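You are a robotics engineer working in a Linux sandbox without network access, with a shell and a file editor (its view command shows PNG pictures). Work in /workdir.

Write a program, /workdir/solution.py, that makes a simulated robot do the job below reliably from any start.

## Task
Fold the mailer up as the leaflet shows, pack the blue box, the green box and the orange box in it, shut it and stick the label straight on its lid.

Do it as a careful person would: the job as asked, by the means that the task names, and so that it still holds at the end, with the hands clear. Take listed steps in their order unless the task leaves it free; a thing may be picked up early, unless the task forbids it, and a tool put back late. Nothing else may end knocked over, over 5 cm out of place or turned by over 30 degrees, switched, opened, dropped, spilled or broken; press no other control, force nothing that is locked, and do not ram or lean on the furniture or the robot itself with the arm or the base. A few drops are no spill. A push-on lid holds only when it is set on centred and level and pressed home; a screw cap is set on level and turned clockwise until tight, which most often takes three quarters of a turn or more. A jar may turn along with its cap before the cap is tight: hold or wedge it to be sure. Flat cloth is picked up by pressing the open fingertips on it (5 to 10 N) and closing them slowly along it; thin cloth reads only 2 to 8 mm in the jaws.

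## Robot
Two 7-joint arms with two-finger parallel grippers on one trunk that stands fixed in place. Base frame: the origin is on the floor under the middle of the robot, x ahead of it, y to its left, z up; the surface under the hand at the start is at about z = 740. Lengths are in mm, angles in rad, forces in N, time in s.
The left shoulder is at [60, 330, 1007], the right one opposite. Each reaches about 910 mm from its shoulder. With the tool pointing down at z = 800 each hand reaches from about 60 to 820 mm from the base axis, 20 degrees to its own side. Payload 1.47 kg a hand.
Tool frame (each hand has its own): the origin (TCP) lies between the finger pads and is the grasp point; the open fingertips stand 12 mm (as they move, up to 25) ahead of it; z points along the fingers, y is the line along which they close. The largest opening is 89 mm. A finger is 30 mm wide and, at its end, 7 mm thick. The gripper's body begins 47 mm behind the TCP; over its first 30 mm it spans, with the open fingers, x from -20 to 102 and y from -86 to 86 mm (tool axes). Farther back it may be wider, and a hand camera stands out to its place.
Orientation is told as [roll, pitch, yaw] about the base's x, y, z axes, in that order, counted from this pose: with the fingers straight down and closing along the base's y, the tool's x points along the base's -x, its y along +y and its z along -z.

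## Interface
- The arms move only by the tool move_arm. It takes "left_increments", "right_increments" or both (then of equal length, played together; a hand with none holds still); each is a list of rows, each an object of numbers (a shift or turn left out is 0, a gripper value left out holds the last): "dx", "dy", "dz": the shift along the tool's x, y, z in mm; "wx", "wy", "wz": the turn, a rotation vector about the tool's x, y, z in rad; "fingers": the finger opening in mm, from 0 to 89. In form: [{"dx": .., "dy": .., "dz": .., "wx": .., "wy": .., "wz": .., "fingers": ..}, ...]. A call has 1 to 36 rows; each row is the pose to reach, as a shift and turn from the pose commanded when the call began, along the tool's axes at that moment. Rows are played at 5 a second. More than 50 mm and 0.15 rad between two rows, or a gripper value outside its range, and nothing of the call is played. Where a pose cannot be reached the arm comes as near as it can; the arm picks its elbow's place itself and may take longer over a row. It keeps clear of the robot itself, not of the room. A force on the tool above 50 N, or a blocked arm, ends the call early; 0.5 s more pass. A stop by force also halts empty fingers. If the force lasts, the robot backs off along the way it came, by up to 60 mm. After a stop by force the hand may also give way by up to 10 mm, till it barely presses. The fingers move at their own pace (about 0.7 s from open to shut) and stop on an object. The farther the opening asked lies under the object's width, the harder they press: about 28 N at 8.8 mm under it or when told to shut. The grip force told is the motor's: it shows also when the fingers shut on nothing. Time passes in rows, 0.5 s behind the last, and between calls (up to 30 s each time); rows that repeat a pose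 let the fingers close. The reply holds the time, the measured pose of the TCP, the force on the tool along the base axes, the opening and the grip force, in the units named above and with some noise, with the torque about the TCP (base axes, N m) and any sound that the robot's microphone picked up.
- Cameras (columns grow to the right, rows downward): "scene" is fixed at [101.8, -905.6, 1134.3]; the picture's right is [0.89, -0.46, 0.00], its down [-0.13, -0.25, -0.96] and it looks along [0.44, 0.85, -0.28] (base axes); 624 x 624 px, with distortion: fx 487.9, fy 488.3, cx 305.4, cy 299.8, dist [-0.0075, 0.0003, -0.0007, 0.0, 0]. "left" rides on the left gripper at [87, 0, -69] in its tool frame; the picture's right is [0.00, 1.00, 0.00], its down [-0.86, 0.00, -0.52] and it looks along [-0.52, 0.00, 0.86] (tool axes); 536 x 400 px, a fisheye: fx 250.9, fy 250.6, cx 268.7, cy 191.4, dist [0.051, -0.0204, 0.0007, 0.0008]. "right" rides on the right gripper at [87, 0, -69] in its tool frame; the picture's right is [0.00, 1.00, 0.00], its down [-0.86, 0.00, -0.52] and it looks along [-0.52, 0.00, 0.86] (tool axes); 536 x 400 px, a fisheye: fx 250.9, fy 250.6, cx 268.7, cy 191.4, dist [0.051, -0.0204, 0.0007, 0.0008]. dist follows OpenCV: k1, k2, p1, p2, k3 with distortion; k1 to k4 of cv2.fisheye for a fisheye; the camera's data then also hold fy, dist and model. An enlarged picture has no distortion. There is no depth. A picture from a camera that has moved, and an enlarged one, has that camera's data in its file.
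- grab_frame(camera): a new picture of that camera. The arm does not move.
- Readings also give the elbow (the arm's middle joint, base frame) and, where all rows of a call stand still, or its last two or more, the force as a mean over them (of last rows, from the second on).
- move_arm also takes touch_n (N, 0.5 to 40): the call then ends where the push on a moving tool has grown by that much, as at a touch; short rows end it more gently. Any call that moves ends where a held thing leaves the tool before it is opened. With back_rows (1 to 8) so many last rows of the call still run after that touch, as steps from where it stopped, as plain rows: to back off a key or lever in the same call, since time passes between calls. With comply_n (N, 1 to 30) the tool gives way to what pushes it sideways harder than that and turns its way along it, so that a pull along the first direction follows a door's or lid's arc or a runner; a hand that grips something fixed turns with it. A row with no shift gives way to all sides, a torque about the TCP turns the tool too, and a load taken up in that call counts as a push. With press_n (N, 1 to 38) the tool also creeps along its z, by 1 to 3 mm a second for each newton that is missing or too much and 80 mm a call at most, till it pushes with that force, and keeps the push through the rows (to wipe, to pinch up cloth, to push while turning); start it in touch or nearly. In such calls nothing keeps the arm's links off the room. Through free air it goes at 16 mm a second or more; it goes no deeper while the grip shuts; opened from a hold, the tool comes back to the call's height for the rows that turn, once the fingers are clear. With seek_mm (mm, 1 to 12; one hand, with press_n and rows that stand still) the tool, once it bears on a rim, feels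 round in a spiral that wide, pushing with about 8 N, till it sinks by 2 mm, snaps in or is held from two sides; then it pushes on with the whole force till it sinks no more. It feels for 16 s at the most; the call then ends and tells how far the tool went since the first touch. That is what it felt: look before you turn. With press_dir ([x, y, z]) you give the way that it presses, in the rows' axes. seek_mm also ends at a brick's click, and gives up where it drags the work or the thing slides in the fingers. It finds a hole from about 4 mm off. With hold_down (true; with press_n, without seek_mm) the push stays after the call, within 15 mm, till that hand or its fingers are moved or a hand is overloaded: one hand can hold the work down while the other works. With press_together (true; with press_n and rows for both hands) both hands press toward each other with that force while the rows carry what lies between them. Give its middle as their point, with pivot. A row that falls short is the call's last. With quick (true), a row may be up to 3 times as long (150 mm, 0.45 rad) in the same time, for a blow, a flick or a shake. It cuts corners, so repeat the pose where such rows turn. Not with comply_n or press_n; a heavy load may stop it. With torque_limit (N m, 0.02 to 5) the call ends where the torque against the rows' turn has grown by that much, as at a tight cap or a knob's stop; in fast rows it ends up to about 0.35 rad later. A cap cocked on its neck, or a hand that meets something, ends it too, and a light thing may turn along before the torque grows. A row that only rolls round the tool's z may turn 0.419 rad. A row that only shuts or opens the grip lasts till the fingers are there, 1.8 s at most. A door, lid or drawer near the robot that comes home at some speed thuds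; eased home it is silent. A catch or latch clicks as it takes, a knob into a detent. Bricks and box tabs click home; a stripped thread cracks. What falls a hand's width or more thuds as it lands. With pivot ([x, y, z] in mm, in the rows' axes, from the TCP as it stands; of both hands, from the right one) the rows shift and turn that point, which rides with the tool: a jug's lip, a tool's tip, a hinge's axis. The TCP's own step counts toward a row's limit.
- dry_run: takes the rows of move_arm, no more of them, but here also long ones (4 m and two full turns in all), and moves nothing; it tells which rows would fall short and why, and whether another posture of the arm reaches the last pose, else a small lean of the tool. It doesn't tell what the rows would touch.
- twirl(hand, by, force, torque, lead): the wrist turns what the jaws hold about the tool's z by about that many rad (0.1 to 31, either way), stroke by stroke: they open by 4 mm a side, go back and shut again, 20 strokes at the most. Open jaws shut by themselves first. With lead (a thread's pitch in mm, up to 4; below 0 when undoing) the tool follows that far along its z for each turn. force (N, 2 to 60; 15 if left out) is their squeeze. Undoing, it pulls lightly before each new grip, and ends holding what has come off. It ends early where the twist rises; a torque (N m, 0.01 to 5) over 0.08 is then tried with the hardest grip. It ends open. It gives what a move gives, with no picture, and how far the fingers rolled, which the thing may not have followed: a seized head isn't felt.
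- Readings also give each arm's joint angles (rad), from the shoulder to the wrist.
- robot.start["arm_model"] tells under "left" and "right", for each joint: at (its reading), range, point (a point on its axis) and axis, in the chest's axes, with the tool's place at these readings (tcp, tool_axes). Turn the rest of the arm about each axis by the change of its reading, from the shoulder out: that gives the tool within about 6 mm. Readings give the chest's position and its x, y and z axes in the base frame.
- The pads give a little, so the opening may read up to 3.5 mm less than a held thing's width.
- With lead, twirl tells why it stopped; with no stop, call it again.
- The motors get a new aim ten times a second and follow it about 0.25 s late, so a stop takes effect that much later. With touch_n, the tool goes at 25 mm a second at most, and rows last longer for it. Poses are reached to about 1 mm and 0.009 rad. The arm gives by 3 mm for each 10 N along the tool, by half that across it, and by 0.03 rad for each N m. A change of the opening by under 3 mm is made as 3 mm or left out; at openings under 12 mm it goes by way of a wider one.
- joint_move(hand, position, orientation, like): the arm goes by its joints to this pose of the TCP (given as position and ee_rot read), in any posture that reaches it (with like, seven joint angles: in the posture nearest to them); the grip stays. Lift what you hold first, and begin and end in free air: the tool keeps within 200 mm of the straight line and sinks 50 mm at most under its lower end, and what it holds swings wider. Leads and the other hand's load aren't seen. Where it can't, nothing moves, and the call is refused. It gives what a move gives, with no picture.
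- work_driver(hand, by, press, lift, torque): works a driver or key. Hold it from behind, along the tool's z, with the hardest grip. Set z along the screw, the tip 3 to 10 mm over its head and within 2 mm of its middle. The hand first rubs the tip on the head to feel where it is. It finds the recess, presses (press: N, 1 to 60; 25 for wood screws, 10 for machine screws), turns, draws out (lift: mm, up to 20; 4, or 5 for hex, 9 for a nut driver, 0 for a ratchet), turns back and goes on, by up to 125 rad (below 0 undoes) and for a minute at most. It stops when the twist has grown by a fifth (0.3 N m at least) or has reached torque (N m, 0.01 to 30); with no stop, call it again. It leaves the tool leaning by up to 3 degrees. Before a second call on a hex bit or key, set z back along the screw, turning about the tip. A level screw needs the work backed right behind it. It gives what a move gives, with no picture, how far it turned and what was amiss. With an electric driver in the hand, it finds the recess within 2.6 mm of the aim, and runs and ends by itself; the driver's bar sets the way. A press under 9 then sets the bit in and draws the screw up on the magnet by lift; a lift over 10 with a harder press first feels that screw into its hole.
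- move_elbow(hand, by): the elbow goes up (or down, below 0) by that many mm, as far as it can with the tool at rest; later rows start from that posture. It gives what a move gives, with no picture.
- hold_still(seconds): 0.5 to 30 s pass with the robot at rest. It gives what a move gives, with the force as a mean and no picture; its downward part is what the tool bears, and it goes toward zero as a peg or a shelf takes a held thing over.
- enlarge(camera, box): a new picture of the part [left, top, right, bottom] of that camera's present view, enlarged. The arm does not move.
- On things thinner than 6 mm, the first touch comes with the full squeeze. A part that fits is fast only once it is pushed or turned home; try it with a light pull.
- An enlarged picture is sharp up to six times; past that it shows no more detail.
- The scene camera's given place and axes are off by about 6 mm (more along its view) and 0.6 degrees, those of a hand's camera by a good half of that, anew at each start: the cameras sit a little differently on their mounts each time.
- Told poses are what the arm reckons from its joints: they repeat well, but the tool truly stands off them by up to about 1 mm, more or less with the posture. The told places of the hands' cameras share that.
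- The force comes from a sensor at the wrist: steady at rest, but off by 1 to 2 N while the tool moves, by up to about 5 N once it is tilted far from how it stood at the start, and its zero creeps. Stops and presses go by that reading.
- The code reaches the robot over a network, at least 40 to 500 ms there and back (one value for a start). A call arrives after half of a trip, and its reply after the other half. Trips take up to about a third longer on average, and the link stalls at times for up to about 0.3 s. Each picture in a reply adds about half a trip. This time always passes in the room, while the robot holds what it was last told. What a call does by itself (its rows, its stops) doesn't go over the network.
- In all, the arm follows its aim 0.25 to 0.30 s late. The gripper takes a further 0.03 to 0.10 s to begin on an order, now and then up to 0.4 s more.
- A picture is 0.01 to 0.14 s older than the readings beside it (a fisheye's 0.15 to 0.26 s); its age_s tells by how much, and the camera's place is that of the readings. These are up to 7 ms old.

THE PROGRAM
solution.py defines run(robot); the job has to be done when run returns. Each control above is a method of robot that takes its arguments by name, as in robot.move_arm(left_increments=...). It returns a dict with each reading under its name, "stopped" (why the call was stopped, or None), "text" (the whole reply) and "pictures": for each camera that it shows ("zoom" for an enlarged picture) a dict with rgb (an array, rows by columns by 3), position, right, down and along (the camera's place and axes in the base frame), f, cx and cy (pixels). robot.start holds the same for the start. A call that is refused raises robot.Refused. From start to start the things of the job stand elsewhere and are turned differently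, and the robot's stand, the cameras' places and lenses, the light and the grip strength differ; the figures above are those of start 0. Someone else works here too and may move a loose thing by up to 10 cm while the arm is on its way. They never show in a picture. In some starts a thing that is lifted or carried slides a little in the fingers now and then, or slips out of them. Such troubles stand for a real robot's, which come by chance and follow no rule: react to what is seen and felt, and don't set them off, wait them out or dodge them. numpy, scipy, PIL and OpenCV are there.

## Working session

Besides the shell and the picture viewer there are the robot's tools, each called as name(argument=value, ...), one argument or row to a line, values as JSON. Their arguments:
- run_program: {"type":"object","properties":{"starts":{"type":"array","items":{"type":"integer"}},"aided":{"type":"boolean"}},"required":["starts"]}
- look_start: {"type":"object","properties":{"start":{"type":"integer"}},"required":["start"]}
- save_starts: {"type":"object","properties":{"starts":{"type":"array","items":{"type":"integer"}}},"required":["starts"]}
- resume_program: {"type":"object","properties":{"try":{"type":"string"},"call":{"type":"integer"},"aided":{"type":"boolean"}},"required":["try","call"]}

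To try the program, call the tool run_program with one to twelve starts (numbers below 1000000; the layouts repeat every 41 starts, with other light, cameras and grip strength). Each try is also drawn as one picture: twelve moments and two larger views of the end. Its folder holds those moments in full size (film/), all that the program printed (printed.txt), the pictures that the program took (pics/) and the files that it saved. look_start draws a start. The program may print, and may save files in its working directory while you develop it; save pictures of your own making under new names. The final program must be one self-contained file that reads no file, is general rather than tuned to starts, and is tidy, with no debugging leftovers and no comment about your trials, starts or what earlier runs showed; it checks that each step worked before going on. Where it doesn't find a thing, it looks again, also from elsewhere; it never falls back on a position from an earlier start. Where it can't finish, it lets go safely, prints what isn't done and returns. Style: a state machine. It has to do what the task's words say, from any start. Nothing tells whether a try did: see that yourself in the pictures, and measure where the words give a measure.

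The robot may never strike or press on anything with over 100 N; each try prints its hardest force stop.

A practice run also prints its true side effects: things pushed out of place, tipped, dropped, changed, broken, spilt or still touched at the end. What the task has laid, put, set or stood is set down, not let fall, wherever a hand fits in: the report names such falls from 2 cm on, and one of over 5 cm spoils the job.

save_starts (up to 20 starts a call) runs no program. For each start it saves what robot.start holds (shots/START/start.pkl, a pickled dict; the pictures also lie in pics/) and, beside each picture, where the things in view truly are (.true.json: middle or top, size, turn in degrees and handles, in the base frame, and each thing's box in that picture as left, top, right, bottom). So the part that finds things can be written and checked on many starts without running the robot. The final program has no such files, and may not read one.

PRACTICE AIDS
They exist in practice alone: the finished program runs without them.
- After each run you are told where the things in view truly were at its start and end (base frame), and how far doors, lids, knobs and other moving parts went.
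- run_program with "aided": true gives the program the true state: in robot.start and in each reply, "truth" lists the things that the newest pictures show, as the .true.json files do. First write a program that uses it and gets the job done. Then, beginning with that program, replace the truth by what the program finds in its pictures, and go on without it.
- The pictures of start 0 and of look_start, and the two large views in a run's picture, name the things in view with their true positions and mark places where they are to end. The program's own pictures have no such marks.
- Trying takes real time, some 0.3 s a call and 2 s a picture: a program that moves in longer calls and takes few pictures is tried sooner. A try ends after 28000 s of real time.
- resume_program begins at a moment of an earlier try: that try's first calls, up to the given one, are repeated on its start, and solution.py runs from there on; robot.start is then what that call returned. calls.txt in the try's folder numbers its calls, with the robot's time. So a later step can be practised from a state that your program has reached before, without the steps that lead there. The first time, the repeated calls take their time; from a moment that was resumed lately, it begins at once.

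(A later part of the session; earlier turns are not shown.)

View /workdir/dev/o.png

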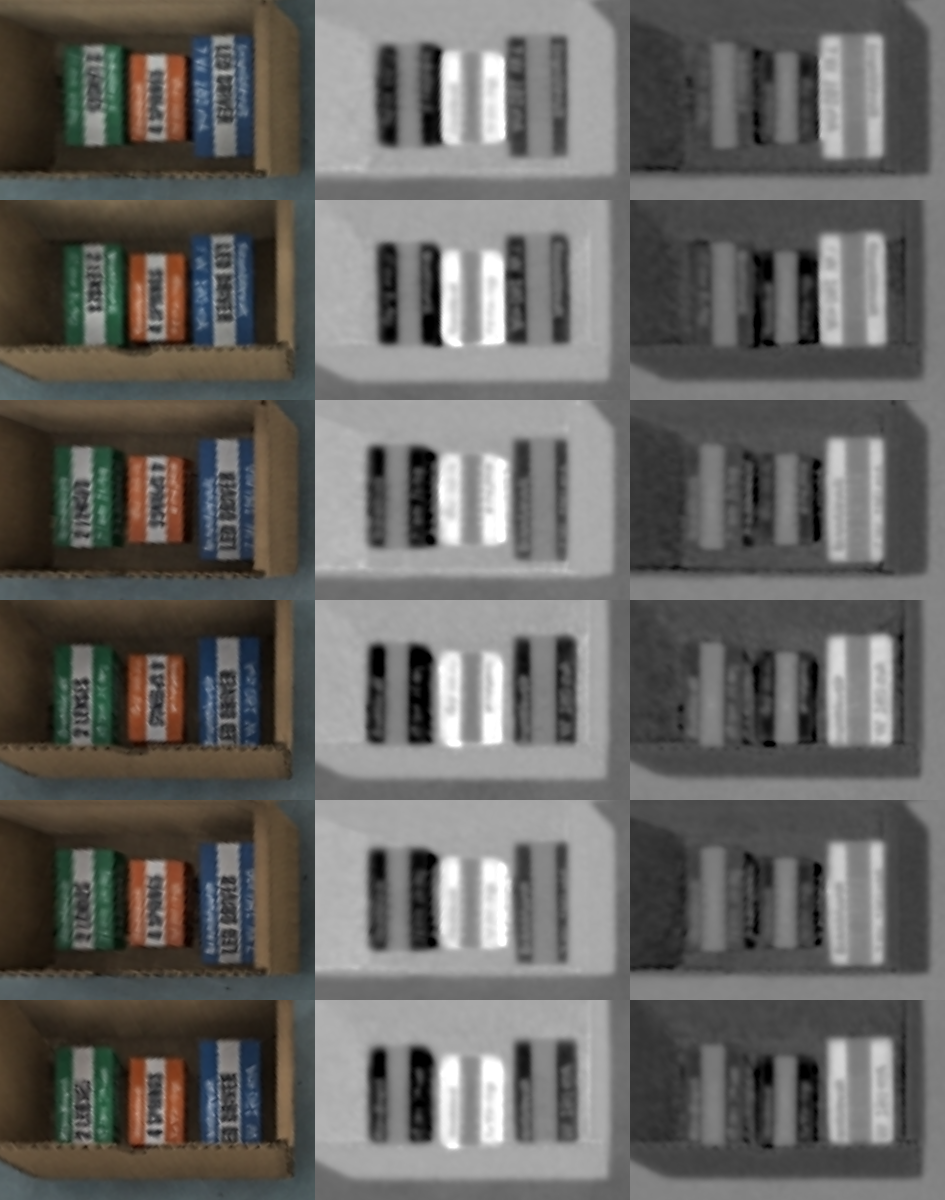

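```bash
cd /workdir && wc -l dev/src/*.py dev/dbg.py && cat dev/src/a_core.py
```

```text
  430 dev/src/a_core.py
  405 dev/src/b_sight.py
  242 dev/src/c_plan.py
  628 dev/src/d_job.py
  121 dev/dbg.py
 1826 total
"""Fold a one-piece mailer, pack three boxes in it, shut it and label it.

Lengths are in mm and angles in degrees (joint angles in rad). The table frame is the base
frame lowered onto the table top. The mailer frame has its origin under the middle of the
mailer's base, x to the right and y toward the lid; `side` is +1 for right and -1 for left.
"""
import copy
import itertools
from typing import NamedTuple

import cv2
import numpy as np
from scipy.optimize import least_squares
from scipy.spatial.transform import Rotation

TABLE_Z = 740.0
TRAVEL_Z = 320.0
HAND = {1: 'right', -1: 'left'}
SIDE = {'right': 1, 'left': -1}
OTHER = {'right': 'left', 'left': 'right'}


class Trouble(Exception):
    """A step did not work out."""


# ---------------------------------------------------------------- geometry

def vec(*v):
    return np.array(v, float)


def sin(a):
    return np.sin(np.radians(a))


def cos(a):
    return np.cos(np.radians(a))


def wrap(a):
    return (a + 180) % 360 - 180


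def turn(axis, angle):
    return Rotation.from_rotvec(np.radians(angle) * np.asarray(axis, float)).as_matrix()


X, Y, Z = np.eye(3)
DOWN = np.diag([-1.0, 1, -1])


class Pose(NamedTuple):
    """Place and axes of a tool, and its finger opening."""
    p: np.ndarray
    R: np.ndarray
    gap: float

    def shift(self, *d):
        return self._replace(p=self.p + d)

    def up(self, d):
        return self.shift(0, 0, d)

    def above(self, z=TRAVEL_Z):
        return self.up(max(0, z - self.p[2]))

    def back(self, d):
        return self.shift(*-d * self.R[:, 2])

    def jaws(self, gap):
        return self._replace(gap=gap)

    def about(self, centre, R):
        return Pose(centre + R @ (self.p - centre), R @ self.R, self.gap)

    def on(self, side):
        """The pose itself for the right side, its mirror image for the left."""
        flip = np.diag([side, 1.0, 1])
        return Pose(flip @ self.p, flip @ self.R @ np.diag([1.0, side, 1]), self.gap)


class Frame(NamedTuple):
    """A frame that lies on the table."""
    x: float
    y: float
    yaw: float

    @property
    def R(self):
        return turn(Z, self.yaw)

    @property
    def origin(self):
        return vec(self.x, self.y, 0)

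    def points(self, points):
        return np.asarray(points, float) @ self.R.T + self.origin

    def local(self, points):
        return (points - self.origin) @ self.R

    def out(self, pose):
        return Pose(self.points(pose.p), self.R @ pose.R, pose.gap)

    def into(self, pose):
        return Pose(self.local(pose.p), self.R.T @ pose.R, pose.gap)

    def toward(self, other, share):
        return Frame(*(np.array(self) + share * (np.array(other) - self)))

    def off(self, other):
        """Distance and turn between two frames."""
        return np.hypot(self.x - other.x, self.y - other.y), abs(wrap(self.yaw - other.yaw))


TABLE = Frame(0, 0, 0)


def between(a, b, step, angle):
    """How many rows of at most that step and angle (rad) lead from pose a to pose b."""
    swing = Rotation.from_matrix(b.R @ a.R.T).magnitude()
    return max(1, int(np.ceil(max(np.linalg.norm(b.p - a.p) / step, swing / angle) - 1e-6)))


def blend(a, b, count):
    swing = Rotation.from_matrix(b.R @ a.R.T).as_rotvec()
    shares = np.arange(1, count + 1) / count
    return [Pose(a.p + (b.p - a.p) * k, Rotation.from_rotvec(swing * k).as_matrix() @ a.R, b.gap) for k in shares]


# ---------------------------------------------------------------- the gripper

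def reach(gap):
    """How far the fingertips stand ahead of the TCP."""
    return np.sqrt(55 ** 2 - (gap / 2 - 9.03) ** 2) - 30


def aim(camera, lean_x=0.0, lean_y=0.0):
    """Tool axes: fingers down, camera toward -x turned by `camera`, the hand's top leaning toward +x and +y."""
    return turn(X, -lean_y) @ turn(Y, lean_x) @ turn(Z, camera) @ DOWN


def leaning(bearing, lean, camera):
    """Tool axes with the hand's top leaning toward a bearing."""
    return turn((-sin(bearing), cos(bearing), 0), lean) @ turn(Z, camera) @ DOWN


def tips(point, R, gap=0.0, pad=None):
    """Pose with the middle between the fingertips at a point, or the tip of the pad that lies toward `pad`."""
    across = 0 if pad is None else np.sign(R[:, 1] @ pad) * gap / 2
    return Pose(point - R @ vec(0, across, reach(gap)), R, gap)


FINGERS = np.array([(sx * x, sy * y, -z) for sx in (1, -1) for sy in (1, -1) for x, y, z in
                    [(12, 6, 0)] + [(16, 6, z) for z in range(4, 46)] + [(8.5, 11.5, z) for z in range(5, 46)]])


def poke(point, normal, R):
    """Pose in which the shut fingers' ends touch the plane through a point; the normal looks at the hand."""
    ends = FINGERS[FINGERS[:, 2] >= -5] @ R.T
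    return tips(point - normal * (ends @ normal).min(), R)


def stroke(edge, along, normal, depth, R):
    """Pose in which the shut fingers touch a flap's face, `depth` in from its free edge."""
    body = FINGERS @ R.T
    return tips(edge - along * depth + normal * (1.5 - (body[body @ along <= depth] @ normal).min()), R)


# ---------------------------------------------------------------- the arms

SHOULDER = vec(60, -330, 1007 - TABLE_Z)
JOINTS = np.array([(0, 0, 0), (0, 0, 0), (0, 0, 293), (52.5, 0, 293), (-25, 0, 635.5), (-25, 0, 635.5), (-101, 0, 732.5)])
TCP, TOOL_AXES = vec(-101, 0, 882.4), np.diag([-1.0, -1, 1])
LOWEST, HIGHEST = vec(-3.05, -2.02, -3.05, -0.05, -3.05, -1.65, -3.05), vec(3.05, 2.05, 3.05, 3.15, 3.05, 3.1, 3.05)
MIRROR = np.diag([1.0, -1, 1])
RADII = vec(*[60] * 3, *[55] * 9, *[48] * 3, 45, 45, 30)
SEEDS = np.array([(*upper, 2, *wrist, roll)
                  for upper in ((-1.1, 1, 1.3), (-0.4, 0.6, 1), (0.5, 0.3, 0), (1.3, 0.6, -0.8))
                  for wrist in ((0, 0.8), (1.6, 0.9), (-1.6, 0.9), (1.6, -0.9), (-1.6, -0.9), (0, -0.6))
                  for roll in (-2, 0, 2)])


def chain(Q):
    """Tool place and axes, joint axes and joint points of the right arm, for each row of joint angles."""
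    R, t = np.tile(np.eye(3), (len(Q), 1, 1)), SHOULDER
    axes, points = np.empty((2, len(Q), 7, 3))
    for i, joint in enumerate(JOINTS):
        k, u, v = (1, 2, 0) if i % 2 else (2, 0, 1)
        axes[:, i], points[:, i] = R[:, :, k], R @ joint + t
        c, s = np.cos(Q[:, i, None]), np.sin(Q[:, i, None])
        R[:, :, u], R[:, :, v] = R[:, :, u] * c + R[:, :, v] * s, R[:, :, v] * c - R[:, :, u] * s
        t = points[:, i] - R @ joint
    return R @ TCP + t, R @ TOOL_AXES, axes, points


def solve(Q, pose, rounds):
    """Bring each posture to the pose by the least joint motion; also tells by how much each falls short."""
    for i in range(rounds + 1):
        p, R, axes, points = chain(Q)
        error = np.c_[(pose.p - p) / 300, Rotation.from_matrix(pose.R @ R.transpose(0, 2, 1)).as_rotvec()]
        if i == rounds:
            return Q, 300 * np.linalg.norm(error, axis=1)
        J = np.concatenate([np.cross(axes, p[:, None] - points) / 300, axes], 2)
        step = (J @ np.linalg.solve(J.transpose(0, 2, 1) @ J + 1e-3 * np.eye(6), error[..., None]))[..., 0]
        Q = np.clip(Q + step * np.minimum(1, 0.4 / (abs(step).max(1, keepdims=True) + 1e-9)), LOWEST, HIGHEST)


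def balls(Q):
    """Centres of the balls (RADII) that stand for an arm, from its foot to its camera."""
    p, R, axes, points = chain(Q)
    shoulder, elbow, wrist = points[:, 0], points[:, 3], points[:, 4]
    bend, flange = wrist - 200 * axes[:, 4], points[:, 6] - 97 * axes[:, 6]
    links = ((shoulder - 267 * Z, shoulder, (0.3, 0.65, 1)), (shoulder, elbow, (0.3, 0.55, 0.8, 1)),
             (elbow, bend, (0.5, 1)), (bend, wrist, (0.33, 0.66, 1)), (flange, p, (0, 0.2, 0.4, 0.6)))
    centres = [a + (b - a) * k for a, b, shares in links for k in shares]
    return np.stack(centres + [p - 75 * R[:, :, 2], p + R @ vec(92, 0, -80)], 1)


def strain(Q, short, other):
    """How badly each posture suits: out of reach, near joint limits, itself, the other arm or the table."""
    def room(a, ra, b, rb):
        return (np.linalg.norm(a[:, :, None] - b[:, None], axis=-1) - ra[:, None] - rb).min((1, 2))

    def over(value, limit):
        return np.maximum(0, value - limit)

    arm = balls(Q)
    own = room(arm[:, 10:], RADII[10:], arm[:, :6], RADII[:6])
    mate = room(arm[:, 3:14], RADII[3:14], other[None], RADII)
    height = (arm[:, 4:12, 2] - RADII[4:12]).min(1)
    return (np.minimum(short, 60) + 12 * over(0.35, np.minimum(Q - LOWEST, HIGHEST - Q)).sum(1)
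            + over(40, own) / 5 + over(50, mate) / 8 + over(150, height) / 30
            + over(abs(Q[:, 2]), 1) / 2 + over(abs(Q[:, 4]), 1.2) / 2 + over(-0.4, Q[:, 1]) * 2)


def postures(hand, path, other, now=None):
    """Postures at the path's first pose and the strain of following it from each.

    `other` holds the other arm's joint angles. With `now`, the first posture is the one that rows lead to.
    """
    if hand == 'left':
        path = [Pose(MIRROR @ q.p, MIRROR @ q.R @ MIRROR, q.gap) for q in path]
    other = balls(np.array([other]))[0] @ MIRROR

    def follow(Q, poses):
        worst = np.zeros(len(Q))
        for a, b in zip([poses[0], *poses], poses):
            for pose in blend(a, b, between(a, b, 50, 0.2)):
                Q, short = solve(Q, pose, 4)
                worst = np.maximum(worst, strain(Q, short, other))
        return Q, worst

    first, lead = solve(SEEDS, path[0], 30)[0], np.zeros(1)
    if now is not None:
        p, R, _, _ = chain(np.array([now]))
        led, lead = follow(np.array([now]), [Pose(p[0], R[0], 0), path[0]])
        first = np.vstack([led, first])
    cost = follow(first, path)[1]
    cost[0] = max(cost[0], lead[0])
    return first, cost


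def overhead(hand, pose, z=TRAVEL_Z):
    """A pose of the table frame raised to a height, and drawn in where the arm would not reach that far."""
    pose = pose.above(z)
    out = pose.back(250).p - SHOULDER * (1, SIDE[hand], 1)
    length = np.hypot(*out[:2])
    excess = np.clip(length - np.sqrt(max(685 ** 2 - out[2] ** 2, 0)), 0, 120)
    return pose.shift(*-out[:2] * excess / length, 0)


REST = Pose(vec(340, -450, TRAVEL_Z + 20), aim(0), 89)
RESTING = solve(SEEDS[-17:-16], REST, 30)[0][0]


class Hands:
    """Moves the two hands through poses that are given in `frame`."""

    def __init__(self, robot):
        self.robot, self.frame = robot, TABLE
        self.reply = robot.start if 'left_position' in robot.start else robot.hold_still(seconds=0.5)
        self.aim = {hand: self.read(hand) for hand in OTHER}
        self.trust = dict.fromkeys(OTHER, 2)
        self.clicks = 0

    def read(self, hand):
        """The measured pose in the table frame."""
        R = Rotation.from_euler('xyz', self.reply[hand + '_ee_rot']).as_matrix() @ DOWN
        return Pose(self.reply[hand + '_position'] - TABLE_Z * Z, R, self.gap(hand))

    def gap(self, hand):
        return self.reply[hand + '_finger_gap']

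    def joints(self, hand):
        return self.reply[hand + '_joint angles']

    def force(self, hand):
        return self.frame.R.T @ self.reply[hand + '_contact_force']

    def at(self, hand):
        """The commanded pose."""
        return self.frame.into(self.aim[hand])

    def place(self, hand):
        """The measured pose."""
        return self.frame.into(self.read(hand))

    def adopt(self, hand, gap):
        self.aim[hand], self.trust[hand] = self.read(hand).jaws(gap), 0

    def track(self, hand):
        """Rows count from the commanded pose, which is never told: correct its estimate whenever the hand is free."""
        aim, now = self.aim[hand], self.read(hand)
        if np.linalg.norm(self.force(hand)) < 3:
            shift, swing = now.p - aim.p, Rotation.from_matrix(now.R @ aim.R.T).as_rotvec()
            lost = np.linalg.norm(shift) > 4 or np.linalg.norm(swing) > 0.05
            if lost or now.p[2] > 100:
                self.trust[hand] = 1 if lost else min(self.trust[hand] + 1, 8)
                k = 1 / self.trust[hand]
                self.aim[hand] = Pose(aim.p + k * shift, Rotation.from_rotvec(k * swing).as_matrix() @ aim.R, aim.gap)

    def send(self, rows, **options):
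        """One call of move_arm; tells how many rows were played, or 0 when a touch ended it."""
        for hand, poses in rows.items():
            p, R, _ = self.aim[hand]
            options[hand + '_increments'] = [
                dict(zip(('dx', 'dy', 'dz', 'wx', 'wy', 'wz', 'fingers'), map(float, (
                    *R.T @ (q.p - p), *Rotation.from_matrix(R.T @ q.R).as_rotvec(), np.clip(q.gap, 0, 89)))))
                for q in poses]
        self.reply = self.robot.move_arm(**options)
        text, stop = self.reply['text'], self.reply['stopped'] or ''
        self.clicks += 'click' in text
        for hand in OTHER:
            if stop or (hand in rows and 'out of reach' in text):
                self.adopt(hand, rows.get(hand, [self.aim[hand]])[-1].gap)
            elif hand in rows:
                self.aim[hand] = rows[hand][-1]
                self.track(hand)
        if 'left the tool' in stop:
            return int(stop.split('row ')[1].split()[0])
        if 'as was asked' in stop:
            return 0
        if stop:
            raise Trouble('the arm was stopped: ' + stop)
        for hand, poses in rows.items():
            if np.linalg.norm(self.aim[hand].p - poses[-1].p) > 12 and 'out of reach' in text:
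                raise Trouble(f'the {hand} hand cannot reach')
        return len(poses)

    def play(self, paths, step=40, angle=0.13, **options):
        """Lead hands through their poses together; tells whether a touch ended it."""
        def rows_between(start, goal):
            count = max(between(start[hand], goal[hand], step, angle) for hand in goal)
            return [dict(zip(goal, poses)) for poses in zip(*(blend(start[hand], goal[hand], count) for hand in goal))]

        kept, rows = dict(self.aim), []
        for poses in zip(*paths.values()):
            rows += rows_between(rows[-1] if rows else kept, dict(zip(paths, map(self.frame.out, poses))))
        while rows:
            played = self.send({hand: [row[hand] for row in rows[:36]] for hand in rows[0]}, **options)
            if not played:
                return True
            if self.reply['stopped']:
                played, rows = played - 1, [{**kept, **row} for row in rows]
            rows = rows[played:]
            if rows:
                rows[:1] = rows_between(self.aim, rows[0])
        return False

    def go(self, hand, *poses, **options):
        return self.play({hand: poses}, **options)

    def grip(self, hand, gap):
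        """Set the fingers and tell their opening. Letting go also relaxes the arm where it stands."""
        letting_go = gap > self.gap(hand) > self.aim[hand].gap
        self.go(hand, *[self.at(hand).jaws(gap)] * 3)
        if letting_go:
            self.adopt(hand, gap)
        return self.gap(hand)

    def wait(self, seconds):
        self.reply = self.robot.hold_still(seconds=seconds)

    def effort(self, hand, path, other=RESTING):
        """The least strain with which a hand can follow a path, and the posture for it."""
        path = [self.frame.out(q) for q in path]
        Q, cost = postures(hand, [overhead(hand, path[0]), *path], other)
        return cost.min(), Q[cost.argmin()]

    def over(self, hand, pose, z=TRAVEL_Z):
        return self.frame.into(overhead(hand, self.frame.out(pose), z))

    def fly(self, hand, pose, *later):
        """Go over the top to a pose, in a posture that suits the poses to come."""
        if self.aim[hand].p[2] < TRAVEL_Z - 5:
            self.go(hand, *[self.over(hand, self.at(hand), z) for z in (130, TRAVEL_Z)], step=48)
        path = [self.frame.out(q) for q in (self.over(hand, pose), pose, *later)]
        Q, cost = postures(hand, path, self.joints(OTHER[hand]), self.joints(hand))
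        if cost[0] > cost.min() + 0.7 or between(self.aim[hand], path[0], np.inf, 2.8) > 1:
            for like in Q[1 + np.argsort(cost[1:])[:6]]:
                try:
                    self.reply = self.robot.joint_move(
                        hand=hand, position=(path[0].p + TABLE_Z * Z).tolist(), like=like.tolist(),
                        orientation=Rotation.from_matrix(path[0].R @ DOWN).as_euler('xyz').tolist())
                except self.robot.Refused:
                    continue
                self.adopt(hand, self.aim[hand].gap)
                break
        self.go(hand, *[self.over(hand, pose, z) for z in (TRAVEL_Z, 130)], pose, step=48)

    def feel(self, hand, pose, depth=4):
        """Come down on a surface; tells by how much it lies above the pose."""
        self.go(hand, pose.up(30), pose.up(5))
        self.go(hand, pose.up(-depth), step=1.5, touch_n=1.5)
        return self.place(hand).p[2] - pose.p[2]

    def press(self, hand, pose, push):
        """From a pose that about touches, bear on the work with about that force vector."""
        self.go(hand, pose.up(6), pose.up(6))
        idle, shift = self.force(hand), push / 3.5
        for _ in range(6):
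            self.go(hand, pose.shift(*shift), step=4)
            missing = push + self.force(hand) - idle
            if np.linalg.norm(missing) < 3.5:
                return
            shift += missing / 3
        if abs(missing[2]) > 8:
            raise Trouble('nothing bears the hand')
```

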